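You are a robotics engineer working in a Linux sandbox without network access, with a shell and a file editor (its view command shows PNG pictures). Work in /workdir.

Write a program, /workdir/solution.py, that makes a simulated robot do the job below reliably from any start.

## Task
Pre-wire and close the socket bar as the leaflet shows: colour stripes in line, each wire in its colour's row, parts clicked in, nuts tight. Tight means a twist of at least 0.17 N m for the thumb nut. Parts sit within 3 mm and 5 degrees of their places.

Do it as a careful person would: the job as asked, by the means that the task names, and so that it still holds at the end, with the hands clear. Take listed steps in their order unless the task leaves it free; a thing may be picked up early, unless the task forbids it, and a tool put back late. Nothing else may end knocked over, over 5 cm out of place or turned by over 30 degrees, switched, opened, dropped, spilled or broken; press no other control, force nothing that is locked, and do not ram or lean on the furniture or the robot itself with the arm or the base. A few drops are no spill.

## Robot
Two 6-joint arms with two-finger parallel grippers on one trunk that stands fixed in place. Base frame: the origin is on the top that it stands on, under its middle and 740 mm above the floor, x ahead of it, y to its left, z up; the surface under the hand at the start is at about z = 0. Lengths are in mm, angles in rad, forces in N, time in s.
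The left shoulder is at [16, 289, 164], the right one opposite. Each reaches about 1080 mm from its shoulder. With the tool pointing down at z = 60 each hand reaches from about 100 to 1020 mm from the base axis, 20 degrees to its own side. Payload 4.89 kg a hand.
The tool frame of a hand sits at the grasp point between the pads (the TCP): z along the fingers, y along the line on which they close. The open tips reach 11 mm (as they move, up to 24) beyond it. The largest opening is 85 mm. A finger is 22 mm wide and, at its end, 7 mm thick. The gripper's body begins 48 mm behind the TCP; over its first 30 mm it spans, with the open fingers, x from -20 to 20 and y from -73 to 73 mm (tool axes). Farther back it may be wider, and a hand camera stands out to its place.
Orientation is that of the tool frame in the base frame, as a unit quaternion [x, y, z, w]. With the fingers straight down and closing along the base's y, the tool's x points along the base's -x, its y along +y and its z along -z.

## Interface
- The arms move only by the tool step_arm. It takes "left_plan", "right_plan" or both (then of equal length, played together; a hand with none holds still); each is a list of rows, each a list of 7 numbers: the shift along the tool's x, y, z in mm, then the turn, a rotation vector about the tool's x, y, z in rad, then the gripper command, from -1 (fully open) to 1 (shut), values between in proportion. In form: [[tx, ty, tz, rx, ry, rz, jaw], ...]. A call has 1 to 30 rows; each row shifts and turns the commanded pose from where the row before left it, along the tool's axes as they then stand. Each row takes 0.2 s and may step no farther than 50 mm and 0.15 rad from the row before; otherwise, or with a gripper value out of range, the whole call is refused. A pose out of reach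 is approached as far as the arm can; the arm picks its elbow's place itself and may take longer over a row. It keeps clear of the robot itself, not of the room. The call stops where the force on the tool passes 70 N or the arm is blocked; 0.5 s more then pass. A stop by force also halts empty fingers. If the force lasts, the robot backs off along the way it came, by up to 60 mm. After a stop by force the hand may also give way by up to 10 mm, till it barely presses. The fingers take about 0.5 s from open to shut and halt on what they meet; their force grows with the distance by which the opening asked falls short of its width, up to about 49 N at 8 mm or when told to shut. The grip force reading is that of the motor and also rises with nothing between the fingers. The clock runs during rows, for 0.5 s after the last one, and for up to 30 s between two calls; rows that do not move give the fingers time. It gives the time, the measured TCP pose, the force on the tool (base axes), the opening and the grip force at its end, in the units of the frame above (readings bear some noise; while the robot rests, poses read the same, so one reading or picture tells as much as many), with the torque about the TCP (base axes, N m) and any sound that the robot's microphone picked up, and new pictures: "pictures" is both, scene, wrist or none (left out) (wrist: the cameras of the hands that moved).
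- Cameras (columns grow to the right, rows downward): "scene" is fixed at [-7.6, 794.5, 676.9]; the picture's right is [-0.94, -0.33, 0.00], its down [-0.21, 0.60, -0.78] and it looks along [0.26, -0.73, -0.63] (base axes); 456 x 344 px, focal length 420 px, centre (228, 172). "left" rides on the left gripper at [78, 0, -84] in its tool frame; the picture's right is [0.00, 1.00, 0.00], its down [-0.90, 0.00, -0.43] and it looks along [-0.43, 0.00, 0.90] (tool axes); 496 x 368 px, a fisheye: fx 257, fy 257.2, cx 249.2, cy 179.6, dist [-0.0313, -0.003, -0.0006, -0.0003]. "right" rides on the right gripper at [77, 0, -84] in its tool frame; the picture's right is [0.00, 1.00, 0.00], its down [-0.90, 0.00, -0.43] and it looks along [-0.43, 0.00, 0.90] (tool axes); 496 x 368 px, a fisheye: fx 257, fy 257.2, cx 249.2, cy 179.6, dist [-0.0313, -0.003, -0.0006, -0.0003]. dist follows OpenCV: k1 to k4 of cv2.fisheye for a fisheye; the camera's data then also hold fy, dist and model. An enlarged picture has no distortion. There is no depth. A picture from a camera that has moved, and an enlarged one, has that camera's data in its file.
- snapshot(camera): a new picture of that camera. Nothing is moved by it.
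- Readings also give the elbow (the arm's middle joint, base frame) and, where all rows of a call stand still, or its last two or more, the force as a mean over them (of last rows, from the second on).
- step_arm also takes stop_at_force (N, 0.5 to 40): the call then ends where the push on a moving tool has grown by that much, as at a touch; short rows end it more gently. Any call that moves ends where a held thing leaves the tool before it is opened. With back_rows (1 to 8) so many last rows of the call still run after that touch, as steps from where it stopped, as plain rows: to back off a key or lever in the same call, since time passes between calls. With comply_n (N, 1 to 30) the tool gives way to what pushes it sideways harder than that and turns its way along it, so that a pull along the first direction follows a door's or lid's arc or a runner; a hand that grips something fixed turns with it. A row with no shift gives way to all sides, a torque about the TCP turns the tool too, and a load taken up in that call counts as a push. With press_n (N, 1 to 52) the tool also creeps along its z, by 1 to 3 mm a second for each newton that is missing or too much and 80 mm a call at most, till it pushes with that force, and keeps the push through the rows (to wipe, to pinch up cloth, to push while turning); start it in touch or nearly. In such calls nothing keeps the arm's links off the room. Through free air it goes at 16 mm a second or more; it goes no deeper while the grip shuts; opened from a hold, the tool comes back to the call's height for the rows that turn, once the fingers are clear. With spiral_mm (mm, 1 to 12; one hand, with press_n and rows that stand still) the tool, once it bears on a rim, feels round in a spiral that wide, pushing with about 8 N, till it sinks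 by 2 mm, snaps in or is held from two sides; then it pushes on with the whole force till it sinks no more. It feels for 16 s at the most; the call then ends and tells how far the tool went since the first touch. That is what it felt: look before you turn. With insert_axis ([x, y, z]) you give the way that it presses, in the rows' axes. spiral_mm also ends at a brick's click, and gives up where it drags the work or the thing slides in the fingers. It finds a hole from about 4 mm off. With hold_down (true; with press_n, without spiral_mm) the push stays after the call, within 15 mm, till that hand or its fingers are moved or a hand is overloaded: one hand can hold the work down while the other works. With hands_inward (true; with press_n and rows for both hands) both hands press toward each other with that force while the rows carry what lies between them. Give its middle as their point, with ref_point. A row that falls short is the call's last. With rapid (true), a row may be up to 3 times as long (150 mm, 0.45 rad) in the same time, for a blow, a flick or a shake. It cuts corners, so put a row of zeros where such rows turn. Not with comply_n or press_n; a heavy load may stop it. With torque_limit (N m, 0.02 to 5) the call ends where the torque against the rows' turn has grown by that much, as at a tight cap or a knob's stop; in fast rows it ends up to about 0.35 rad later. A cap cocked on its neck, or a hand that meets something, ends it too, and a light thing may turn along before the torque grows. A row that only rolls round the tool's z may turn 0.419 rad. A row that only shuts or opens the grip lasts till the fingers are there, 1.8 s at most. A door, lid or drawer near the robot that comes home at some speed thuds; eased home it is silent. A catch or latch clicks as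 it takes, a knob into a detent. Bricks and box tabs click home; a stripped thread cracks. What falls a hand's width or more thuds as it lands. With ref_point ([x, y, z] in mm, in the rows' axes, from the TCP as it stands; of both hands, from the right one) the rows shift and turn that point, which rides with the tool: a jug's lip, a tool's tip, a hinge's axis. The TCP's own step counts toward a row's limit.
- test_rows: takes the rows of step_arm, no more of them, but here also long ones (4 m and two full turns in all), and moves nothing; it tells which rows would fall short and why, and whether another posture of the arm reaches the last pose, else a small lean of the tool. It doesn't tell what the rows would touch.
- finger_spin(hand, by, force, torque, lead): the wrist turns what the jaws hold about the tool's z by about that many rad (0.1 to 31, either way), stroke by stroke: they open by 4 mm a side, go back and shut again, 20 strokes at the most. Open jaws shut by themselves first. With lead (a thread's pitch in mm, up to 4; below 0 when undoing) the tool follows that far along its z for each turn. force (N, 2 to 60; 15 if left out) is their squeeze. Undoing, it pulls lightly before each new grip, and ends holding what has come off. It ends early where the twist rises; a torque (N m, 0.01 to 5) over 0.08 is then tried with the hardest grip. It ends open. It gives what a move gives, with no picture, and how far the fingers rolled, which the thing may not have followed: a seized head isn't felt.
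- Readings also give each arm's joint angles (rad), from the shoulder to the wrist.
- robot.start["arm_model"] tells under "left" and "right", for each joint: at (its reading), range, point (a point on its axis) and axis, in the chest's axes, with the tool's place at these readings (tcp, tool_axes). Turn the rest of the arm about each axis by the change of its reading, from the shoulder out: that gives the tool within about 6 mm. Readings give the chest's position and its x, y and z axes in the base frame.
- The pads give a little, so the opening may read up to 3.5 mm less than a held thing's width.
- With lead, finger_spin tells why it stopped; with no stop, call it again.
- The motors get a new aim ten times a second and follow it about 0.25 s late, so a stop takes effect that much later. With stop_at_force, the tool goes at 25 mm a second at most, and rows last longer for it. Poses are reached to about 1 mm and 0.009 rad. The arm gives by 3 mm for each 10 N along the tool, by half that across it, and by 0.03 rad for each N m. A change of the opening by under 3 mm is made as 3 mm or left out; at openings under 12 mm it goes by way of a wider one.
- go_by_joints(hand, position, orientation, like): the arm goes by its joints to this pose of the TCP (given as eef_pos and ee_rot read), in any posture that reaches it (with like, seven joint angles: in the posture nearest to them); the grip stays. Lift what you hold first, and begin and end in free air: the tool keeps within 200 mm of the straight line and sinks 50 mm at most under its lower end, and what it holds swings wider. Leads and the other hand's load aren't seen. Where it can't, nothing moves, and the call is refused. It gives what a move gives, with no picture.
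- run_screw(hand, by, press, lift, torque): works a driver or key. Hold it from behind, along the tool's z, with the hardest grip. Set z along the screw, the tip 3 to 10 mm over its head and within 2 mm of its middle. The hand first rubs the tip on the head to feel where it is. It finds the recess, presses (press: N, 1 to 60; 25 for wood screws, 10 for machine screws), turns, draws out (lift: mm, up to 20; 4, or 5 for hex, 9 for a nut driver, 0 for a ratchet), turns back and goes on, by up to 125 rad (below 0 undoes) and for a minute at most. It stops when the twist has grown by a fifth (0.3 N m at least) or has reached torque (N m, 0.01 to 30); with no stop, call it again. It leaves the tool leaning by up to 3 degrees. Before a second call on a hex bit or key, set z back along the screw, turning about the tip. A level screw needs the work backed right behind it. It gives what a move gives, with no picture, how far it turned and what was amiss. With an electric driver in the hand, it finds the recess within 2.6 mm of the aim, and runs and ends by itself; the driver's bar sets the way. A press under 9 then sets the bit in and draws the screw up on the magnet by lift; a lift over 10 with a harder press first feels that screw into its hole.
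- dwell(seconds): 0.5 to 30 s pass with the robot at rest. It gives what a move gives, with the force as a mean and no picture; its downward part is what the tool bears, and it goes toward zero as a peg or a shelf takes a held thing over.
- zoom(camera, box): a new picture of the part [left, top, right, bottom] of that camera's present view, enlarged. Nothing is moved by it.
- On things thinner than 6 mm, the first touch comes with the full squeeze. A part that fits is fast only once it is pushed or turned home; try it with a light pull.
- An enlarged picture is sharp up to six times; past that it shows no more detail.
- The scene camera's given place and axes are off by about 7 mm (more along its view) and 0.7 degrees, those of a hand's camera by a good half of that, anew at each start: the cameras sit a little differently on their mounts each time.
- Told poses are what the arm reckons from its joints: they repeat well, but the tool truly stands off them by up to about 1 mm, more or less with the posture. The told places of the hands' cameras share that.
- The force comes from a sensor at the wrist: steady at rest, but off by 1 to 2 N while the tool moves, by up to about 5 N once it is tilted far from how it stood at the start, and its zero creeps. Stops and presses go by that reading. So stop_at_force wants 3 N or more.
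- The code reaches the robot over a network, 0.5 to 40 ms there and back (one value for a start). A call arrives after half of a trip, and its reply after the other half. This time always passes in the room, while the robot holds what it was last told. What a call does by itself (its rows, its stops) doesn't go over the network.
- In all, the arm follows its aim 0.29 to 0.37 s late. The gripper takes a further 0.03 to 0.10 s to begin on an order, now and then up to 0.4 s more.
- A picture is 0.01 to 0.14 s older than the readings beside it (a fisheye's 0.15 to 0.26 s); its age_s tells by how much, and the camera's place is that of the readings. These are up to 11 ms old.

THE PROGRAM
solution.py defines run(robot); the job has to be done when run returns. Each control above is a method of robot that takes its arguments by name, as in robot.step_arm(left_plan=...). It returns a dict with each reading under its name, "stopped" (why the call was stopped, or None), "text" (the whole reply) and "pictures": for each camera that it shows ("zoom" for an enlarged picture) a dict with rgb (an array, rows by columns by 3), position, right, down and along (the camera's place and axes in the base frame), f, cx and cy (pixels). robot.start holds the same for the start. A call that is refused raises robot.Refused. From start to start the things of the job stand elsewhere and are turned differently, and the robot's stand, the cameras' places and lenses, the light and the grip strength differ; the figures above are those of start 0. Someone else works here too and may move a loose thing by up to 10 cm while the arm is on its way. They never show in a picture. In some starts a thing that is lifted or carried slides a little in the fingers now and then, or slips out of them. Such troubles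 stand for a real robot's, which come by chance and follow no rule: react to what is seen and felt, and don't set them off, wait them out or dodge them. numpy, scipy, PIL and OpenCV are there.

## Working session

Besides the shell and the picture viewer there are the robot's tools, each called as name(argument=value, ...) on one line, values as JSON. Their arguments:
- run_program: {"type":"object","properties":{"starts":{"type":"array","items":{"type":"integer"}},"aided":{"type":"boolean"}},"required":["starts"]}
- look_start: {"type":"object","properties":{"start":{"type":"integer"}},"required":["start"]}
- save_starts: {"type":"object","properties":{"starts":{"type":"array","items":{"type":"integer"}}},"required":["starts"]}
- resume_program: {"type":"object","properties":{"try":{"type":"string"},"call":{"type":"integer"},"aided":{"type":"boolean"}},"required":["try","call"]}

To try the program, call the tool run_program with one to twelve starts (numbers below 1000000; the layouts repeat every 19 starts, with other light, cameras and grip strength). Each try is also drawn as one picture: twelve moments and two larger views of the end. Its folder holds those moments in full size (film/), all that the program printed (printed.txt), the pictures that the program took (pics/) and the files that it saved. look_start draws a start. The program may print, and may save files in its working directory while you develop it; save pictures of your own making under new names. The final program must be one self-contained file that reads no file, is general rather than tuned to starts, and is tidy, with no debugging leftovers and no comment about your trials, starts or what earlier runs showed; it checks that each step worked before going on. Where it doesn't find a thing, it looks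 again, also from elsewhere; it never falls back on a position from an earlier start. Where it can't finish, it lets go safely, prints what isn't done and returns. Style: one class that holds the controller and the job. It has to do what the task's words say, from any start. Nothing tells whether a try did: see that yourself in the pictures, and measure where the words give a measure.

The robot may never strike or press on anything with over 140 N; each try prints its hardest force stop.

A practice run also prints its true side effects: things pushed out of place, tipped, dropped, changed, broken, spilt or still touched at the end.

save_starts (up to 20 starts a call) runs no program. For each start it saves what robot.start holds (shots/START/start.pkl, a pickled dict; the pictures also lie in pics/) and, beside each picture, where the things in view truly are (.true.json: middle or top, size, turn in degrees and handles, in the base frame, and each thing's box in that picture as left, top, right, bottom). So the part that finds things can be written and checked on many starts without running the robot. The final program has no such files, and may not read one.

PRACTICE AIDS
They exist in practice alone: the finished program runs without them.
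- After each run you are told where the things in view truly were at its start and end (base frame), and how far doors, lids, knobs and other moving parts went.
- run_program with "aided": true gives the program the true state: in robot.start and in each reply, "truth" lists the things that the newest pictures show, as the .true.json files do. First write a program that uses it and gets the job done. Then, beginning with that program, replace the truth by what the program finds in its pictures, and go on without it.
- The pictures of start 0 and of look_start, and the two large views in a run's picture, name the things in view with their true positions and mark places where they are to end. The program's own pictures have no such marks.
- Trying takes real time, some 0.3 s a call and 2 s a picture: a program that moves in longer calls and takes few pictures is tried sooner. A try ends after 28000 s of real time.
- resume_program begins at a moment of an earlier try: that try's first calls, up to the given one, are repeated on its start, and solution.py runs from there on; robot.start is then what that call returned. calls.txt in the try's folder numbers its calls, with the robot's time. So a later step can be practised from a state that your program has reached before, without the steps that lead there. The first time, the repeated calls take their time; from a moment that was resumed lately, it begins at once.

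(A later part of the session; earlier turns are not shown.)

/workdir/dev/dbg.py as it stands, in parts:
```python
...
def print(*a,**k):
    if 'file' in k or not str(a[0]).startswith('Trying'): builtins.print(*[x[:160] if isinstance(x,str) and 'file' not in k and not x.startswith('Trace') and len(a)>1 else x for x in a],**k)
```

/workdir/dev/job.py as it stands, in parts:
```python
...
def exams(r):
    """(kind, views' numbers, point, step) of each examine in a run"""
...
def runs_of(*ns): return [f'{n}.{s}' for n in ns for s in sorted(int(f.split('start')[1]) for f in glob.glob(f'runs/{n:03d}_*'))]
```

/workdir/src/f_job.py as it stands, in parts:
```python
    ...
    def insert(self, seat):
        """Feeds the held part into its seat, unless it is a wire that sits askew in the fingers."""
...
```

```bash
cd /workdir && cat src/f_job.py; cat dev/dbg.py
```

```text
    # ------------------------------------------------------------ handling

    def pick(self, part, grip, roll):
        kind = part.kind
        self.travel(shift(z=PICK_HOVER) @ part.pose @ grip.rolled(roll), opening=grip.width + FINGER_ROOM)
        self.locate(part)
        part.views, part.tried = (), (*part.tried, grip)
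        tool = part.pose @ grip.rolled(roll)
        self.move(shift(z=30) @ tool, rest=1)
        if self.move(shift(z=3 * grip.shallow) @ tool, step=5, rest=1, stop_at_force=10):
            raise Retry(f"a finger met something beside the {kind.name}")
        if grip.shallow:
            self.move(shift(z=-4.5) @ tool, step=0.6, stop_at_force=4)
            self.say('floor', (self.tool() - tool)[:3, 3])
        slip = inv(self.tool()) @ tool
        self.move(opening=0)
        if abs(self.width() - grip.width) > 2.5:
            raise Retry(f"the {kind.name} is not between the fingers")
        self.loose.remove(part)
        in_hand = pose(slip[:3, 3] * (1, 0, 1), rotvec_of(slip) * (0, 1, 0)) @ inv(grip.tool)
        self.held, self.grip = Part(kind, in_hand), grip

    def lift(self, part):
        """Lifts a part that has been gripped; a wire is first drawn out of its holes."""
        if part.racked:
            foot = transform(part.pose, (0, 0, CORE_LENGTH / 2)) - (0, 0, CORE_LENGTH / 2)
            self.slots.append(Part(part.kind, inv(self.bar) @ upright(foot, yaw_of(part.pose))))
        start = self.aim[self.hand]
        free = shift(*(15 * part.pose[:3, 2] if part.racked else (0, 0, 15))) @ start
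        self.move(*interpolate(start, [free], 8, 0.1)[1:], shift(z=PICK_HOVER - 15) @ free, step=21)

    def release(self):
        """Lets go and draws back; returns the part as it was left."""
        part = Part(self.held.kind, self.tool() @ self.held.pose)
        self.held = None
        self.move(opening=max(13, self.grip.width + 8))
        self.move(shift(z=PICK_HOVER) @ self.aim[self.hand], step=20, rest=1)
        return part

    def feel_for_hole(self, force):
        self.move(rest=1, press_n=force, spiral_mm=3, insert_axis=(-self.aim[self.hand][2, :3]).tolist())

    def set_down(self, place):
        """Puts the held part on the mat or into the rack."""
        kind = self.held.kind
        self.travel(shift(z=35) @ self.bar @ place @ inv(self.held.pose))
        self.sight_held()
        goal = self.bar @ place @ inv(self.held.pose)
        self.move(shift(z=30) @ goal, shift(z=14) @ goal, step=10, rest=1, stop_at_force=10)
        self.move(shift(z=-10) @ goal, step=1, stop_at_force=4)
        if Part(kind, self.bar @ place).racked and (self.tool() - goal)[2, 3] > kind.home:
            self.feel_for_hole(5)
            if (self.tool() - goal)[2, 3] > kind.home:
                raise Retry(f"the {kind.name} does not go into the rack")
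        self.move(self.tool())
        self.loose.append(self.release())

    def lay_aside(self):
        """Lowers whatever is held, however it sits in the fingers, onto the mat."""
        spot = transform(self.bar @ shift(z=15), self.free_spot())
        tools = [upright(spot, turn) @ pose(rotvec=rotvec_of(self.tool())) for turn in ALONG + ACROSS]
        tool = max(tools, key=lambda tool: min(30, self.spare_reach(self.hand, tool)))
        self.travel(shift(z=85) @ tool, exactly=False)
        self.move(shift(z=-85) @ self.tool(), step=3, stop_at_force=4)
        self.move(self.tool())
        self.lost = self.release().middle

    def line_up(self, seat):
        """Sights the bar past the held part, brings that over its seat and sights it too."""
        kind, views = self.held.kind, []
        above = shift(z=kind.hover) @ self.bar @ seat @ inv(self.held.pose)
        asides = [(0, 0)] if kind.is_wire and not self.grip.shallow else [(-40, 50), (-40, -50)]
        asides = [(0, 80), (0, -80)] if kind is COVER else asides
        axes, obstacles = upright((0, 0, 0), heading_of(above)), Obstacles(self.solids())
        stations = [shift(*transform(axes, (x, y, 0))) @ above for x, y in asides]
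        for tool in sorted(stations, key=lambda tool: distance(tool, self.tool())):
            while len(stations) > 1 and tool[2, 3] < 250 and self.clearance(obstacles, tool) < 14:
                tool = shift(z=10) @ tool
            self.travel(tool, exactly=False)
            views.append(self.seat_view(kind, seat))
        self.sight_bar(kind, seat, views)
        if distance(self.tool(), above) > 5:
            self.travel(shift(z=kind.hover) @ self.bar @ seat @ inv(self.held.pose))
        self.sight_held()

    def push(self, goal, forces):
        """Pushes down past goal, harder each time, till something clicks. The arm gives outward as well."""
        bearing = self.bearing(self.hand, goal[:3, 3])
        give = np.array([OUTWARD_GIVE * np.cos(bearing), OUTWARD_GIVE * np.sin(bearing), 1 / STIFFNESS])
        for force in forces:
            if not self.clicked:
                self.move(shift(*-force * give) @ goal, step=2)

    def push_held(self, seat):
        """Pushes the held part on if it has entered its seat; tells whether it may be let go, which a wire
        may only once it has clicked."""
        kind, aim, goal = self.held.kind, self.aim[self.hand], self.bar @ seat @ inv(self.held.pose)
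        if not (self.clicked or -8 < (self.tool() - goal)[2, 3] < kind.home):
            return False
        self.push(shift(z=(goal - aim)[2, 3]) @ aim, kind.pushes)
        self.move(self.tool())
        return self.clicked or not kind.is_wire

    def insert(self, seat):
        """Feeds the held part into its seat, unless it is a wire that sits askew in the fingers."""
        kind = self.held.kind
        for _ in range(4):
            self.line_up(seat)
            goal = self.bar @ seat @ inv(self.held.pose)
            if kind.is_wire and self.slots and angle_between(self.held.pose, inv(self.grip.tool)) > 0.12:
                return False
            self.move(shift(z=kind.hover) @ goal, shift(z=kind.entry) @ goal, step=12, rest=1)
            for height in (*range(kind.entry - 14, 14, -14), -1):
                self.say('entry', (self.tool() @ self.held.pose - goal @ self.held.pose)[:2, 3], np.degrees(rotvec_of(self.tool() @ inv(goal))))
                if self.move(shift(z=height) @ goal, step=1.5 + kind.entry / 30, rest=height > 0, stop_at_force=11):
                    break
            self.say('lowered', (self.tool() - goal)[2, 3], 'off', (self.tool() @ self.held.pose - goal @ self.held.pose)[:2, 3])
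            if not (self.clicked or kind.is_wire) and (self.tool() - goal)[2, 3] > kind.home:
                self.sight_held()
            if self.push_held(seat):
                return True
            self.feel_for_hole(20 if kind.is_wire or kind in MODULES else 9)
            self.say('spiral', (self.tool() - goal)[:3, 3], self.clicked, self.state[f"{self.hand}_moment"])
            if self.push_held(seat):
                return True
            self.move(shift(z=kind.hover) @ goal, step=15, rest=1)
        raise Retry(f"the {kind.name} does not go in")

    def press_home(self, kind, seat):
        """Presses a part that stands in its seat home with the finger tips; tells whether it is."""
        opening = 38.5 if kind is BUSH else 0
        top = transform(self.bar @ seat, (0, 0, kind.extent[1, 2] + tip_reach(opening)))
        tools = [pointing_down(top, yaw_of(self.bar) + yaw) for yaw in (ACROSS if kind.is_wire else ALONG)]
        tool = min(tools, key=lambda tool: self.twist(self.hand, tool))
        self.travel(shift(z=45) @ tool, opening=opening)
        self.move(shift(z=12) @ tool, step=8)
        self.push(tool, (25, 40, 55))
        height = (self.tool() - tool)[2, 3]
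        self.say('pressed', height, self.clicked)
        self.move(shift(z=PICK_HOVER) @ tool, step=15, rest=1)
        return self.clicked or (not kind.is_wire and -2.5 < height < 1)

    def tighten(self, seat, height):
        """Spins down the nut whose top stands so high over its seat; tells whether it got tight."""
        nut = shift(z=height) @ self.bar @ seat
        tool = pointing_down(transform(nut, (0, 0, tip_reach(25) - 8.5)), self.bearing(self.hand, nut[:3, 3]))
        self.travel(shift(z=30) @ tool, opening=36)
        self.move(tool, step=8, rest=1)
        for _ in range(6):
            self.state = self.robot.finger_spin(hand=self.hand, by=31, force=15, torque=NUT_TORQUE, lead=1.0)
            self.aim[self.hand] = self.tool()
            tight = "torque" in str(self.state["stopped"])
            if tight:
                break
        self.move(shift(z=PICK_HOVER) @ self.tool(), step=15, rest=1)
        return tight

    def sits_home(self, kind, seat):
        """Whether a look shows a part right in its seat."""
        place = self.bar @ seat
        found, share = fit([self.close_up(kind, place)], kind.shape, place, (3, 3, 1.5, 0, 0, 0.01), (2.5, 1.2, 0.6))
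        self.say('check', inv(place) @ found, share)
        return share > 0.45 and distance(found, place) < 4.5

    def fasten(self, part, seat):
        """Clicks or screws home a part that has been left in its seat, and checks that it is."""
        kind = part.kind
        if kind is NUT:
            done = self.tighten(seat, (part.pose - self.bar @ seat)[2, 3]) and self.sits_home(kind, seat)
        elif kind is COVER:
            done = self.sits_home(kind, seat)
        else:
            done = self.clicked or (kind not in TAILS.values() and self.press_home(kind, seat))
        if not done:
            self.loose.append(part)
            raise Retry(f"the {kind.name} is not home")

    # ------------------------------------------------------------ the job

    def stands_in(self, part, seat):
        """Whether a loose part only wants fastening."""
        kind, off = part.kind, inv(self.bar @ seat) @ part.pose
        turn = wrap(yaw_of(off) * kind.turns) / kind.turns * (kind.turns < 8)
        return norm(off[:2, 3]) < 2.5 and off[2, 3] < kind.home and tilt_of(off) < 0.2 and abs(turn) < 0.08

    def advance(self, kind, seat):
        """Takes a part of a kind one move nearer to its seat; tells whether it is fitted."""
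        part = self.choose(kind)
        move = self.plan(part, seat)
        if not part.views or part.views[0]["hand"] != self.hand:
            self.inspect(part, move and heading_of(part.pose @ move[0].tool))
            move = self.plan(part, seat)
        self.clicked, entered = False, self.stands_in(part, seat)
        if entered and not (kind.is_wire and move and move[3]):
            self.loose.remove(part)
            self.fasten(replace(part, views=()), seat)
            return True
        if move is None:
            self.loose.remove(part)
            self.loose.insert(0, replace(part, views=()))
            raise Retry(f"the {kind.name} can't be gripped where it lies")
        grip, roll, goal, last = move
        if part.views[0]["hand"] != self.hand:
            return False
        self.pick(part, grip, roll)
        if entered:
            self.move(self.bar @ goal @ inv(self.held.pose), step=1.5)
        if not (entered and self.push_held(goal)):
            self.lift(part)
            if not (last and self.insert(goal)):
                self.set_down(self.slots[-1].pose if last else goal)
                return False
        part = self.release()
        self.say('released', (part.pose - self.bar @ seat)[2, 3], 'clicked', self.clicked)
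        self.fasten(part, seat)
        return True

    def back_off(self):
        """Frees the hand and lifts it."""
        if not self.held:
            self.move(opening=min(85, max(self.width(), self.opening[self.hand] - FINGER_ROOM) + FINGER_ROOM))
        self.move(shift(z=np.clip(130 - self.tool()[2, 3], 0, 60)) @ self.tool(), step=20)
        if self.held:
            self.lay_aside()

    def install(self, kind, seat):
        troubled = False
        for _ in range(14):
            try:
                if troubled:
                    self.back_off()
                troubled = False
                if self.advance(kind, seat):
                    self.fitted.append(Part(kind, seat))
                    return
            except Retry as reason:
                print(f"Trying again: {reason}.")
                self.say('RETRY', reason)
                troubled = True
        raise Failed(f"the {kind.name} could not be fitted")

    def prepare(self):
        self.hand = "left"
        self.swing(0.1)
        self.hand = None
        self.take_over("left")
        self.find_bar()
        self.calibrate()
        self.take_over("right")
        self.calibrate()
        self.survey()

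    def open_steps(self):
        return [(kind, seat) for kind, seat in STEPS if not any(np.allclose(part.pose, seat) for part in self.fitted)]

    def assemble(self):
        for _ in range(len(STEPS) + 8):
            kind, seat = self.open_steps()[0]
            self.save()
            self.say('=====', len(self.fitted), kind.name)
            self.install(kind, seat)
            if self.popped:
                self.check_wires(seat)
            if not self.open_steps():
                return
        raise Failed("wires keep coming loose")

    def run(self):
        troubles = (Failed, Retry, self.robot.Refused)
        try:
            if self.bar is None:
                self.prepare()
            self.assemble()
            print("The socket bar is assembled.")
        except troubles as reason:
            print(f"Stopped: {reason}. Not fitted:", ", ".join(kind.name for kind, _ in self.open_steps()))
            self.say('STOPPED', reason)
            with suppress(*troubles):
                self.back_off()
        with suppress(*troubles):
            self.swing(-0.1 * SIDE[self.hand])


import pickle, time, sys, traceback
np.set_printoptions(precision=2,suppress=True,linewidth=170)
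def desc(T): return f"{T[:3,3]} r{np.degrees(rotvec_of(upright((0,0,0),-yaw_of(T))@T))[:2]} yaw {np.degrees(yaw_of(T)):.2f}"
class Spy:
    """logs every call to log.txt"""
    def __init__(s,robot):
        s._r=robot; s.start=robot.start; s.Refused=robot.Refused; s.n=0; s.log=open('log.txt','w',buffering=1)
    def __getattr__(s,name):
        f=getattr(s._r,name)
        def call(**k):
            r=f(**k); s.n+=1
            if 'truth' in r: s.truth=r['truth']
            if name=='test_rows':
                if 'fall short' in r['text']: print(f'#{s.n} test',r['text'][:200].replace('\n',' '),file=s.log)
                return r
            if name in('zoom','snapshot'):
                if 'truth' in r: s.truth=r['truth']
                return r
            hs=[h for h in HANDS if h+'_plan' in k or k.get('hand')==h] or HANDS
            known=('time','chest','head','left_','right_','left joints','right joints','stopped','pictures')
            extra=[l for l in r['text'].split('\n') if not l.startswith(known)]
            opts={a:b for a,b in k.items() if not a.endswith('_plan') and a!='hand'}
            for h in hs:
                q=Rotation.from_quat(r[h+'_ee_rot']).as_matrix()
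                print(f"#{s.n} {r['time']:.0f}s {name[:4]} {h[0]} {r[h+'_eef_pos']} y{np.degrees(np.arctan2(-q[0,1],q[1,1])):.1f} t{np.degrees(np.arccos(min(1,-q[2,2]))):.1f} F{r[h+'_ft_force']} o{r[h+'_opening']} g{r[h+'_grip_force']}",opts or '',r['stopped'] or '',*extra,file=s.log)
            return r
        return call
class Dbg(SocketBarJob):
    def say(s,*a): print('  ',*[desc(x) if isinstance(x,np.ndarray) and x.shape==(4,4) else round(float(x),2) if isinstance(x,float) else x for x in a],file=s.robot.log)
    def tell(s,*names):
        T=s.robot.__dict__.get('truth')
        if T:
            T=T['things'] if isinstance(T,dict) else T
            for t in T:
                if any(n in t['name'] for n in names): s.say('TRUE',t['name'],t['centre'],t['yaw'],t['tilt'])
            s.say('BELIEF bar',s.bar,*(['held',transform(s.tool()@s.held.pose,s.held.kind.extent.mean(0))] if s.held else []))
    def zoom(s,*a,**k):
        v=super().zoom(*a,**k)
        d=dict(v); d['rgb']=cv2.imencode('.png',v['rgb'])[1]; d['hand']=s.hand; d['mount']=s.mount[s.hand]; d['bar']=s.bar; d['point']=a[0]; d['width']=s.width(); d['truth']=s.robot.__dict__.get('truth')
        pickle.dump(d,open(f'v{s.robot.n:04d}.pkl','wb')); s.say('view',s.robot.n); return v
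    def save(s):
        d={k:v for k,v in s.__dict__.items() if k not in('robot','state','loose','fitted','held','grip','slots')}; d['slots_']=[(p.kind.name,p.pose) for p in s.slots]
        d['loose']=[(p.kind.name,p.pose) for p in s.loose]; d['fitted']=[(p.kind.name,p.pose) for p in s.fitted]
        with open('states.pkl','ab') as f: pickle.dump((s.robot.n,d),f)
        s.say('SAVED at call',s.robot.n)
    @classmethod
    def restore(cls,robot,run,n):
        import glob
        a=str(run).split('.')
        s=cls.__new__(cls); f=open(glob.glob(f'/workdir/runs/{int(a[0]):03d}_start'+(a[1] if len(a)>1 else '*')+'/states.pkl')[0],'rb')
        while True:
            try: m,d=pickle.load(f)
            except EOFError: break
            if m>n: break
            s.__dict__.update(d); at=m
        assert at==n,(at,n)
        K={k.name:k for k,_ in STEPS}
        s.loose=[Part(K[k],T) for k,T in s.loose]; s.fitted=[Part(K[k],T) for k,T in s.fitted]; s.held=s.grip=s.lost=None; s.slots=[Part(K[k],T) for k,T in s.__dict__.pop('slots_',[])]; s.loose.sort(key=lambda p: distance(p.pose,s.bar)) if int(a[0])<39 else 0
        s.state=robot.start; s.robot=Spy(robot); s.robot.n=n; return s
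import builtins
def print(*a,**k):
    if 'file' in k or not str(a[0]).startswith('Trying'): builtins.print(*[x[:160] if isinstance(x,str) and 'file' not in k and not x.startswith('Trace') and len(a)>1 else x for x in a],**k)
```

```bash
cd /workdir && cat dev/x.py dev/ex.py dev/job.py dev/t8.py dev/t9.py; cat dev/an.py; nproc
```

```text
import sys; sys.path.insert(0,'dev')
from job import *
import time
from collections import Counter
for r in sys.argv[1:]:
    W,R=survey_views(r); j=Off(W[-1]['bar']); t=time.time()
    if len(R)==2: j.loose=find_standing_wires(R,j.bar)
    t1=time.time()-t; n=len(j.loose)
    j.note([(v,v['point'],200) for v in W])
    print(r,len(W),len(R),f'{t1:.1f}s {time.time()-t-t1:.1f}s',dict(Counter(p.kind.name[:4] for p in j.loose[n:])),n)
"""ex.py RUN.START:i ... : redo examines offline"""
import sys,time; sys.path.insert(0,'dev')
from job import *
ims=[]
for a in sys.argv[1:]:
    r,i=a.split(':'); k,ns,c,step=exams(r)[int(i)]; V=[L(r,n) for n in ns]; j=state(r,ns[0]); j.bar=V[0]['bar']; t=time.time()
    mine=[p for p in j.loose if p.kind is k]; near=min(mine,key=lambda p:norm(p.middle-c))
    j.loose.remove(near if norm(near.middle-c)<25 else mine[-1])
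    tops=list(filter(j.is_new,find_module_tops(V,k,c))) if k in MODULES else []
    f=misfit_of(V,k,*j.known_solids(k)); T,cost=search_pose(f,k,c); F,sh=settle_pose(V,k,T)
    print(a,k.name,desc(T),f(transform(T,k.hull)[None]).T,'->',desc(F),round(sh,2),[round(refine(V,k,x,5.)[1],2) for x in tops[:3]],round(time.time()-t,1))
    ims+=[draw({**v,'rgb':overlay(v,k,T)[:,:,::-1]},k.shape.visible(v,F),F,s=1) if sh>0 else overlay(v,k,T) for v in V]
sheet(ims,cols=6 if len(ims)>3 else 3,scale=.5 if len(ims)>3 else .8)
"""offline access to the job class"""
import sys,glob; sys.path.insert(0,'dev')
from sv import *
exec(''.join(open(f).read() for f in sorted(glob.glob('src/[c-y]_*.py'))))
class Off(SocketBarJob):
    def __init__(s,bar,quiet=True):
        s.bar=bar; s.loose=[]; s.fitted=[]; s.held=None; s.hand='right'; s.quiet=quiet
        s.base={'left':np.array([60.,420]),'right':np.array([60.,-420])}
    def say(s,*a):
        if not s.quiet: print(*[desc(x) if isinstance(x,np.ndarray) and x.shape==(4,4) else x for x in a])
    def save(s): pass
def survey_views(r):
    """(wide views, rack views) of the first survey"""
    ns=nums(r); V=[L(r,n) for n in ns[15:24]]
    V=[v for v in V if v['hand']=='right']; out=[];rack=[]
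    for v in V:
        p=transform(inv(v['bar']),v['point'])
        if abs(p[2]-15)<.5 and len(rack)<2: rack.append(v)
        elif abs(p[2])<.5 and abs(p[1])>5 and not rack: out.append(v)
    return out,rack
import re
KIND={k.name:k for k,_ in STEPS}
def exams(r):
    """(kind, views' numbers, point, step) of each examine in a run"""
    out=[];ns=[];step=0
    for l in open(rd(r)+'/log.txt'):
        m=re.match(r'\s+view (\d+)',l)
        if m: ns.append(int(m[1]))
        if '=====' in l: step=int(l.split()[1])
        m=re.match(r'\s+examine (\w+ \w+) .*from \[(.*)\]',l)
        if m: out.append((KIND[m[1]],ns[-3:],np.array(m[2].split(),float),step))
    return out
def overlay(v,kind,T=None):
    im=v['rgb'][:,:,::-1].copy(); M=shade_masks(v,kind.shade)
    for m,c in zip(M[::-1],((0,200,255),(0,255,0))): im[cv2.morphologyEx(m.astype(np.uint8),cv2.MORPH_GRADIENT,np.ones((2,2),np.uint8))>0]=c
    if T is not None:
        for p in project(v,transform(T,kind.hull)): cv2.circle(im,tuple(int(x) for x in p),3,(255,0,255),-1)
    return im
def state(r,n=10**9):
    """offline job as saved last before call n"""
    f=open(rd(r)+'/states.pkl','rb'); j=Off(None)
    while True:
        try: m,d=pickle.load(f)
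        except EOFError: break
        if m>n: break
        j.__dict__.update(d)
    j.loose=[Part(KIND[k],T) for k,T in j.loose]; j.fitted=[Part(KIND[k],T) for k,T in j.fitted]; j.slots=[Part(KIND[k],T) for k,T in j.__dict__.get('slots_',[])]; return j
COL=[(0,170,0),(0,0,255),(255,0,0),(0,160,255),(200,0,200),(120,120,120),(0,0,0),(200,200,0)]
def scatter(x,y,c,title,S=430):
    im=np.full((S,S,3),255,np.uint8); x=np.array(x,float); y=np.array(y,float)
    f=lambda a,v:30+(S-40)*(v-a.min())/np.ptp(a)
    for v in np.arange(-1000,1000,50):
        if x.min()<v<x.max(): cv2.line(im,(int(f(x,v)),0),(int(f(x,v)),S),(230,230,230)); cv2.putText(im,str(v),(int(f(x,v))-10,S-4),0,.35,(0,0,0))
        if y.min()<v<y.max(): cv2.line(im,(0,S-int(f(y,v))),(S,S-int(f(y,v))),(230,230,230)); cv2.putText(im,str(v),(0,S-int(f(y,v))),0,.35,(0,0,0))
    for a,b,k in zip(x,y,c): cv2.circle(im,(int(f(x,a)),S-int(f(y,b))),2,COL[k],-1)
    cv2.putText(im,title,(35,14),0,.5,(0,0,0)); return im
def parse(l):
    m=re.search(r'\[([^\]]*?)\] r\[(.*?)\] yaw (\S+)',l)
    return upright(np.array(m[1].split(),float),np.radians(float(m[3])))@pose(rotvec=(*np.radians(np.array(m[2].split(),float)),0))
def events(r,*words):
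    """(step, last view, word, line)"""
    n=step=0
    for l in open(rd(r)+'/log.txt'):
        m=re.match(r'\s+view (\d+)',l)
        if m: n=int(m[1])
        if '=====' in l: step=int(l.split()[1])
        w=l.split()[0] if l.strip() else ''
        if w in words: yield step,n,w,l
def runs_of(*ns): return [f'{n}.{s}' for n in ns for s in sorted(int(f.split('start')[1]) for f in glob.glob(f'runs/{n:03d}_*'))]

class Dropper(Dbg):
    DROP=(4,7,8,11,13,14,15)
    dropped=-1
    def move(s,*path,**k):
        n=len(s.fitted)
        if s.held and k.get('step')==30 and n in s.DROP and s.dropped<n:
            s.dropped=n
            rng=np.random.default_rng(int(abs(s.bar[0,3])*1000)+n)
            P=interpolate(s.aim[s.hand],path,30,.14); P=P[1:2+int(rng.random()*(len(P)-3))]
            super().move(*P,step=31,turn=.15)
            s.lost=transform(s.tool(),s.held.middle); s.held=None
            super().move(opening=min(85,s.width()+12)); s.say('NOTE dropped at',s.lost)
            raise Retry('dropped on purpose')
        return super().move(*path,**k)
def run(robot):
    j=Dropper(Spy(robot))
    try: j.run()
    except Exception: j.say(traceback.format_exc()); print(traceback.format_exc()[-600:])

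def run(robot):
    j=Dbg.restore(robot,'44.7',574); out=open('out.txt','w',buffering=1)
    part=[p for p in j.loose if p.kind is SOCKET][0]
    print(desc(part.pose),j.hand,j.opening,file=out)
    import re
    def test(T):
        h=j.hand; above=shift(z=55)@T; path=j.route(j.aim[h],above,140)[::2]+[above,shift(z=35)@T,shift(z=18)@T,T]
        rows=j.rows(path,400,1.5)[:30]
        t=robot.test_rows(**{h+'_plan':rows})['text']
        if 'fall short' not in t: return '.'
        c='B' if "robot's body" in t else 'O' if 'other arm' in t else 'S' if 'stretched' in t else 'J' if 'joint' in t else '?'
        first=int(re.findall(r'row (\d+)',t)[0])
        return c if first>=len(rows)-3 else c.lower()
    for opening,real in ((56,False),(56,True),(50,True)):
        j.opening[j.hand]=opening
        if real: j.move(rest=3)
        for yaw,sg in ((0,-1),(np.pi,1)):
            print(opening,real,j.width(),round(yaw),*[''.join(test(part.pose@pointing_down((0,0,-9),yaw,-sg*p)@shift(sg*off,0,2.5-tip_reach(45))) for p in np.arange(0,8)*.13) for off in (0,7,14,18,22)],file=out)
"""an.py RUN[.START] : anomalies in logs"""
import sys,glob,re
import numpy as np
a=sys.argv[1].split('.'); W=int(sys.argv[2]) if len(sys.argv)>2 else 150
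num=lambda s:[float(x) for x in re.findall(r'-?\d+\.?\d*(?:e-?\d+)?',s)]
for f in sorted(glob.glob(f'/workdir/runs/{int(a[0]):03d}_start'+(a[1] if len(a)>1 else '*')+'/log.txt'),key=lambda f:int(re.findall(r'start(\d+)',f)[0])):
    st=int(re.findall(r'start(\d+)',f)[0]); print('##',st,'layout',st%19); step='-'; call=0; L=open(f).read().split('\n'); out=[]; noted=[]; spir=0
    for l in L:
        t=l.strip(); bad=False
        m=re.match(r'#(\d+) ',l) or re.match(r'   view (\d+)',l)
        if m: call=int(m.group(1))
        if t.startswith('====='): step=t.split()[1]
        elif t.startswith(('noted','wire')): noted.append(t.split()[1][0]+t.split()[2][0])
        elif t.startswith('cal'): bad=num(t)[0]<7 or num(t)[7]>.2
        elif t.startswith(('RETRY','STOPPED','Trace','File','NOTE','examine','strays','pressed','floor')) or 'Error' in t: bad=True
        elif t.startswith('spiral'): bad='True' not in t; spir+=1
        elif t.startswith('inspect'): n=num(t); bad=n[-2]<.6 or (n[-1]>6)
        elif t.startswith('locate'): n=num(t); bad=n[-3]<.5 or n[-2]>2.5
        elif t.startswith(('bar','guide')): n=num(t); bad=0<n[-1]<.6 or max(map(abs,n[:2]))>2.5
        elif t.startswith('held'): n=num(t); bad=n[-1]<.6 or max(map(abs,n[:2]))>1.0 or abs(n[2])>2 or max(map(abs,n[3:6]))>1
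        elif t.startswith('entry'): bad=max(map(abs,num(t)))>1.0
        elif t.startswith('check'): n=num(t); bad=n[-1]<.55 or abs(n[2])>2
        elif t.startswith('plan'): bad='last True' not in t or num(t.split('lean')[1])[0]>.3; t=t[:t.index('[')]
        elif t.startswith('released'): bad='False' in t and step not in('16','18','19')
        elif l.startswith('#'):
            bad=bool(re.search('left the|out of reach|passed|block|thud|crack',l)) or ('heard' in l and 'snap' not in l)
        if bad and (not out or out[-1][1]!=t): out.append((f'{step}/{call}',t))
    from collections import Counter
    c=Counter(noted[:20]); exp={'gl':3,'rl':3,'bl':3,'gt':1,'rt':1,'bt':1,'bc':1,'sm':4,'tn':2,'cb':1}
    if noted and dict(c)!=exp: print('  survey',dict(c))
    if spir: print('  spirals',spir)
    M=int(sys.argv[3]) if len(sys.argv)>3 else 14
    for k,t in (out if len(out)<=M else out[:M-3]+[('...',len(out))]+out[-3:]): print(' ',k,re.sub(r'  +',' ',str(t))[:W])
2
```

```bash
cd /workdir && time python3 dev/x.py 44.1 44.2 44.4 44.6 44.7 44.9 44.10 44.12 44.14 44.16 44.17 44.18 46.1 46.10 2>&1 | tail -30
```

```text
44.1 5 2 1.1s 4.9s {'back': 1, 'sock': 3, 'swit': 1, 'cabl': 1, 'thum': 2} 12
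44.2 5 2 1.1s 4.8s {'back': 1, 'swit': 1, 'sock': 3, 'cabl': 1, 'thum': 2} 12
44.4 5 2 1.1s 4.7s {'back': 1, 'sock': 3, 'swit': 1, 'cabl': 1, 'thum': 2} 12
44.6 5 2 1.1s 4.6s {'back': 1, 'sock': 3, 'swit': 1, 'cabl': 1, 'thum': 2} 12
44.7 5 2 1.1s 4.6s {'back': 1, 'swit': 1, 'sock': 3, 'cabl': 1, 'thum': 2} 12
44.9 5 2 1.1s 4.8s {'back': 1, 'swit': 1, 'sock': 3, 'cabl': 1, 'thum': 2} 12
44.10 5 2 1.1s 4.8s {'back': 1, 'sock': 3, 'swit': 1, 'cabl': 1, 'thum': 2} 12
44.12 5 2 1.1s 4.7s {'back': 1, 'sock': 3, 'swit': 1, 'cabl': 1, 'thum': 2} 12
44.14 5 2 1.1s 4.6s {'back': 1, 'sock': 3, 'swit': 1, 'cabl': 1, 'thum': 2} 12
44.16 5 2 1.1s 4.7s {'back': 1, 'sock': 3, 'swit': 1, 'cabl': 1, 'thum': 2} 12
44.17 5 2 1.1s 4.6s {'back': 1, 'sock': 3, 'swit': 1, 'cabl': 1, 'thum': 2} 12
44.18 5 2 1.1s 4.6s {'back': 1, 'swit': 1, 'sock': 3, 'cabl': 1, 'thum': 2} 12
46.1 5 2 1.1s 4.8s {'back': 1, 'sock': 3, 'swit': 1, 'cabl': 1, 'thum': 2} 12
46.10 5 2 1.2s 5.2s {'back': 1, 'sock': 3, 'swit': 1, 'cabl': 1, 'thum': 2} 12
real	1m22.874s
user	1m39.134s
sys	0m7.577s
```

```bash
cd /workdir && cat > dev/y.py <<'EOF'
import sys; sys.path.insert(0,'dev')
from job import *
for n in (40,41,42,43,44,46):
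  for r in runs_of(n):
    try: E=exams(r)
    except Exception as e: continue
    w=[(i,e[0].name,e[3]) for i,e in enumerate(E) if e[0].is_wire]
    if w: print(r,w)
EOF
python3 dev/y.py; grep -n "examine" runs/046_start10/log.txt | cut -c1-200 | head -20
```

```text
42.3 [(2, 'red tail', 14), (3, 'red tail', 14), (4, 'red tail', 14), (5, 'red tail', 14), (6, 'red tail', 14), (7, 'red tail', 14), (8, 'red tail', 14), (9, 'red tail', 14), (10, 'red tail', 14), (11, 'red tail', 14), (12, 'red tail', 14), (13, 'red tail', 14), (14, 'red tail', 14), (15, 'red tail', 14), (16, 'red tail', 14), (17, 'red tail', 14), (18, 'red tail', 14), (19, 'red tail', 14), (20, 'red tail', 14), (21, 'red tail', 14)]
43.5 [(1, 'green link', 4), (2, 'green link', 7), (3, 'green link', 7), (4, 'green link', 7), (5, 'green link', 7), (6, 'green link', 7), (7, 'green link', 7), (8, 'green link', 7), (9, 'green link', 7), (10, 'green link', 7), (11, 'green link', 7), (12, 'green link', 7), (13, 'green link', 7), (14, 'green link', 7), (15, 'green link', 7), (16, 'green link', 7), (17, 'green link', 7)]
43.11 [(0, 'green link', 4), (1, 'green link', 4), (2, 'green link', 4), (3, 'green link', 4), (4, 'green link', 4), (5, 'green link', 4), (6, 'green link', 4), (7, 'green link', 7), (8, 'green link', 7), (9, 'green link', 7), (10, 'green link', 7), (11, 'green link', 7), (12, 'green link', 7), (13, 'green link', 7), (14, 'green link', 8), (15, 'green link', 8), (16, 'green link', 8), (17, 'green link', 8), (18, 'green link', 8), (19, 'green link', 8), (20, 'green link', 8), (21, 'green link', 8), (22, 'green link', 8), (23, 'green link', 8), (24, 'green link', 8), (25, 'green link', 8), (26, 'green link', 8), (27, 'green link', 8), (28, 'green link', 8), (29, 'green link', 8), (30, 'green link',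 8), (31, 'green link', 8), (32, 'green link', 8), (33, 'green link', 8), (34, 'green link', 8), (35, 'green link', 8), (36, 'green link', 8), (37, 'green link', 8), (38, 'green link', 8), (39, 'green link', 8), (40, 'green link', 8), (41, 'green link', 8), (42, 'green link', 8), (43, 'green link', 8), (44, 'green link', 8)]
43.13 [(1, 'green link', 4), (2, 'green link', 4), (3, 'green link', 4), (4, 'green link', 4), (5, 'green link', 4), (6, 'green link', 4), (7, 'green link', 4), (8, 'green link', 4), (9, 'green link', 4), (10, 'green link', 4), (11, 'green link', 7), (12, 'green link', 7), (13, 'green link', 7), (14, 'green link', 7), (15, 'green link', 7), (16, 'green link', 7), (17, 'green link', 7), (18, 'green link', 8), (19, 'green link', 8), (20, 'green link', 8), (21, 'green link', 8), (22, 'green link', 8), (23, 'green link', 8), (24, 'green link', 8), (25, 'green link', 8), (26, 'green link', 8), (27, 'green link', 8), (28, 'green link', 8), (29, 'green link', 8), (30, 'green link', 8), (31, 'green link', 8), (32, 'green link', 8), (33, 'green link', 8), (34, 'green link', 8), (35, 'green link', 8), (36, 'green link', 8)]
44.1 [(0, 'red link', 10), (1, 'red link', 10), (2, 'red link', 10), (3, 'red link', 10), (4, 'red link', 10), (5, 'red link', 10), (6, 'red link', 10), (7, 'red link', 10), (8, 'red link', 10), (9, 'red link', 10), (10, 'red link', 10), (11, 'red link', 10), (12, 'red link', 10), (13, 'red link', 10), (14, 'red link', 10), (15, 'red link', 10)]
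44.6 [(0, 'red tail', 14), (1, 'red tail', 14), (2, 'red tail', 14), (3, 'red tail', 14), (4, 'red tail', 14), (5, 'red tail', 14), (6, 'red tail', 14), (7, 'red tail', 14), (8, 'red tail', 14), (9, 'red tail', 14), (10, 'red tail', 14), (11, 'red tail', 14), (12, 'red tail', 14), (13, 'red tail', 14)]
44.10 [(2, 'red link', 9), (3, 'red link', 9)]
46.10 [(2, 'green link', 8), (3, 'green link', 8), (4, 'green link', 8), (5, 'green link', 8), (6, 'green link', 8), (7, 'green link', 8), (8, 'green link', 8), (9, 'green link', 8), (10, 'green link', 8), (11, 'green link', 8), (12, 'green link', 8), (13, 'green link', 8), (14, 'green link', 8)]
46.16 [(1, 'blue link', 11)]
127:   examine socket module [289.35 464.07  31.84] r[  0.85 -17.7 ] yaw -92.20 misfit -1 share 1.0 from [290.28 467.07  12.37]
138:   examine socket module [289.5  463.97  31.42] r[  0.84 -17.87] yaw -92.27 misfit -1 share 0.93 from [289.39 460.11  19.46]
371:   examine green link [282.32 331.01  10.19] r[90.52  0.2 ] yaw 90.21 misfit 0.27 share 0.98 from [304.97 330.99  10.38]
384:   examine green link [301.43 282.28  18.  ] r[-46.93  49.09] yaw -4.20 misfit 0.14 share 0.64 from [297.49 331.07  10.05]
396:   examine green link [282.48 331.     9.97] r[88.97 -0.5 ] yaw 90.33 misfit 0.41 share 0.94 from [309.92 293.42  23.84]
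409:   examine green link [331.13 379.38 -50.49] r[45.89 36.48] yaw -94.25 misfit 1.11 share 0.55 from [297.65 331.08  10.25]
422:   examine green link [281.79 330.98  10.7 ] r[-90.52   0.53] yaw -89.58 misfit -0.0 share 0.94 from [305.19 330.69  10.38]
433:   examine green link [295.75 283.33  34.99] r[-64.83  30.33] yaw -18.46 misfit 0.13 share 0.66 from [296.97 331.09  10.56]
464:   examine green link [306.56 240.43  41.34] r[-66.49  39.18] yaw -5.81 misfit 0.2 share 0.59 from [303.39 295.55  39.94]
492:   examine green link [248.63 246.95  20.87] r[-93.82  42.34] yaw -86.45 misfit 0.83 share 0.5 from [311.61 254.28  44.95]
505:   examine green link [289.97 318.02  46.48] r[-111.82  -30.12] yaw -151.07 misfit 0.2 share 0.66 from [304.21 330.53  10.38]
516:   examine green link [270.25 273.63  71.04] r[130.87 -10.26] yaw 28.07 misfit 0.17 share 0.66 from [290.84 303.7   41.53]
536:   examine green link [284.6  314.74  31.53] r[16.16 37.23] yaw -30.90 misfit 0.08 share 0.55 from [278.71 265.42  61.41]
554:   examine green link [272.96 286.4   36.25] r[113.76  25.96] yaw -69.60 misfit 0.71 share 0.62 from [289.71 306.47  42.89]
567:   examine green link [282.   331.04  11.2 ] r[-91.86   0.05] yaw -90.07 misfit -0.0 share 0.91 from [304.67 330.38  10.38]
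```

```bash
cd /workdir && python3 dev/ex.py 46.10:2 46.10:3 46.10:4 46.10:5 46.10:6 46.10:7 46.10:8 46.10:9 46.10:10 46.10:11 46.10:12 46.10:13 2>&1 | cut -c1-220
```

```text
46.10:2 green link [282.23 331.15   9.76] yaw 90.02 tilt 90.04 [[0.   0.01]] -> [282.32 331.02  10.  ] yaw 90.18 tilt 90.03 0.98 [] 0.7
46.10:3 green link [281.98 330.56  10.25] yaw -88.82 tilt 90.76 [[0.   0.02]] -> [281.96 330.86  10.07] yaw -89.53 tilt 89.83 0.94 [] 0.7
46.10:4 green link [282.87 328.17   9.82] yaw 94.60 tilt 85.16 [[0.02 0.2 ]] -> [282.5  330.93   9.64] yaw 90.53 tilt 88.02 0.96 [] 0.7
46.10:5 green link [281.81 330.88  10.05] yaw 90.74 tilt 89.94 [[0.   0.01]] -> [281.86 330.94  10.27] yaw 90.28 tilt 90.18 0.96 [] 0.7
46.10:6 green link [281.76 330.76  10.57] yaw 90.72 tilt 90.61 [[0.   0.01]] -> [281.78 331.03  10.57] yaw 90.26 tilt 90.12 0.94 [] 0.7
46.10:7 green link [281.83 330.46  10.12] yaw 91.21 tilt 89.93 [[0.   0.01]] -> [281.91 330.79  10.2 ] yaw 90.35 tilt 89.74 0.95 [] 0.7
46.10:8 green link [283.36 330.81  16.08] yaw 85.05 tilt 102.29 [[0.13 0.13]] -> [281.87 331.03  12.45] yaw 89.74 tilt 94.53 0.78 [] 0.7
46.10:9 green link [273.45 263.32  84.47] yaw -78.31 tilt 44.44 [[2.28 0.01]] -> [273.89 264.66  83.36] yaw -77.34 tilt 46.23 0.54 [] 0.7
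46.10:10 green link [281.77 330.95  10.57] yaw 90.60 tilt 90.70 [[0.   0.01]] -> [281.84 331.12  10.6 ] yaw 90.22 tilt 90.67 0.93 [] 0.7
46.10:11 green link [281.84 331.1   11.21] yaw -90.23 tilt 92.49 [[-0.  0.]] -> [281.82 331.    10.71] yaw -89.82 tilt 90.85 0.91 [] 0.6
46.10:12 green link [282.54 299.99  19.79] yaw 92.32 tilt 84.36 [[0.97 0.27]] -> [282.22 299.6   19.33] yaw 96.27 tilt 84.55 0.63 [] 0.6
46.10:13 green link [281.85 330.75  10.29] yaw -89.33 tilt 90.60 [[-0.  0.]] -> [281.82 330.87  10.5 ] yaw -89.66 tilt 90.62 0.93 [] 0.7
```

```bash
cd /workdir && python3 dev/ex.py 43.11:0 43.13:1 44.6:0 44.1:0 42.3:2 46.16:1 43.5:1 43.5:2 44.10:2 44.10:3 2>&1 | cut -c1-220
```

```text
43.11:0 green link [253.82 -44.81  13.6 ] yaw 6.97 tilt 90.11 [[0.   0.01]] -> [254.33 -44.61  13.33] yaw 8.25 tilt 89.69 0.94 [] 0.6
43.13:1 green link [423.16 -26.21  39.71] yaw 29.66 tilt 69.47 [[1.61 0.  ]] -> [422.57 -25.52  38.03] yaw 28.75 tilt 67.93 0.39 [] 0.6
44.6:0 red tail [437.99 360.77   9.66] yaw 89.89 tilt 88.99 [[-0.  0.]] -> [437.94 360.7    9.98] yaw -178.98 tilt 90.08 0.95 [] 0.4
44.1:0 red link [267.9  128.64  10.98] yaw -1.22 tilt 92.03 [[0.   0.04]] -> [267.86 128.51  10.46] yaw -0.81 tilt 90.63 0.92 [] 0.6
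42.3:2 red tail [240.54 108.4   30.57] yaw -10.24 tilt 62.76 [[0.75 0.42]] -> [238.62 107.95  28.16] yaw 81.19 tilt 58.23 0.38 [] 0.4
46.16:1 blue link [340.61 230.52  10.33] yaw 18.93 tilt 91.54 [[0.   0.08]] -> [340.62 230.55   9.87] yaw 18.80 tilt 89.71 0.92 [] 0.6
43.5:1 green link [ 189.18 -207.83   20.13] yaw -71.05 tilt 91.43 [[0.01 0.  ]] -> [ 189.63 -208.71   18.87] yaw -67.85 tilt 89.18 0.89 [] 0.6
43.5:2 green link [211.08  40.79  17.31] yaw 170.25 tilt 93.51 [[0.03 0.01]] -> [210.9   41.01  16.51] yaw 173.37 tilt 90.40 0.83 [] 0.6
44.10:2 red link [269.2  334.35  10.64] yaw 3.59 tilt 92.05 [[0.   0.02]] -> [269.44 334.27   9.9 ] yaw 2.82 tilt 90.34 0.98 [] 0.7
44.10:3 red link [341.22 359.04  10.27] yaw -11.63 tilt 90.91 [[0.   0.04]] -> [341.28 358.98  10.1 ] yaw -12.03 tilt 90.34 0.97 [] 0.6
```

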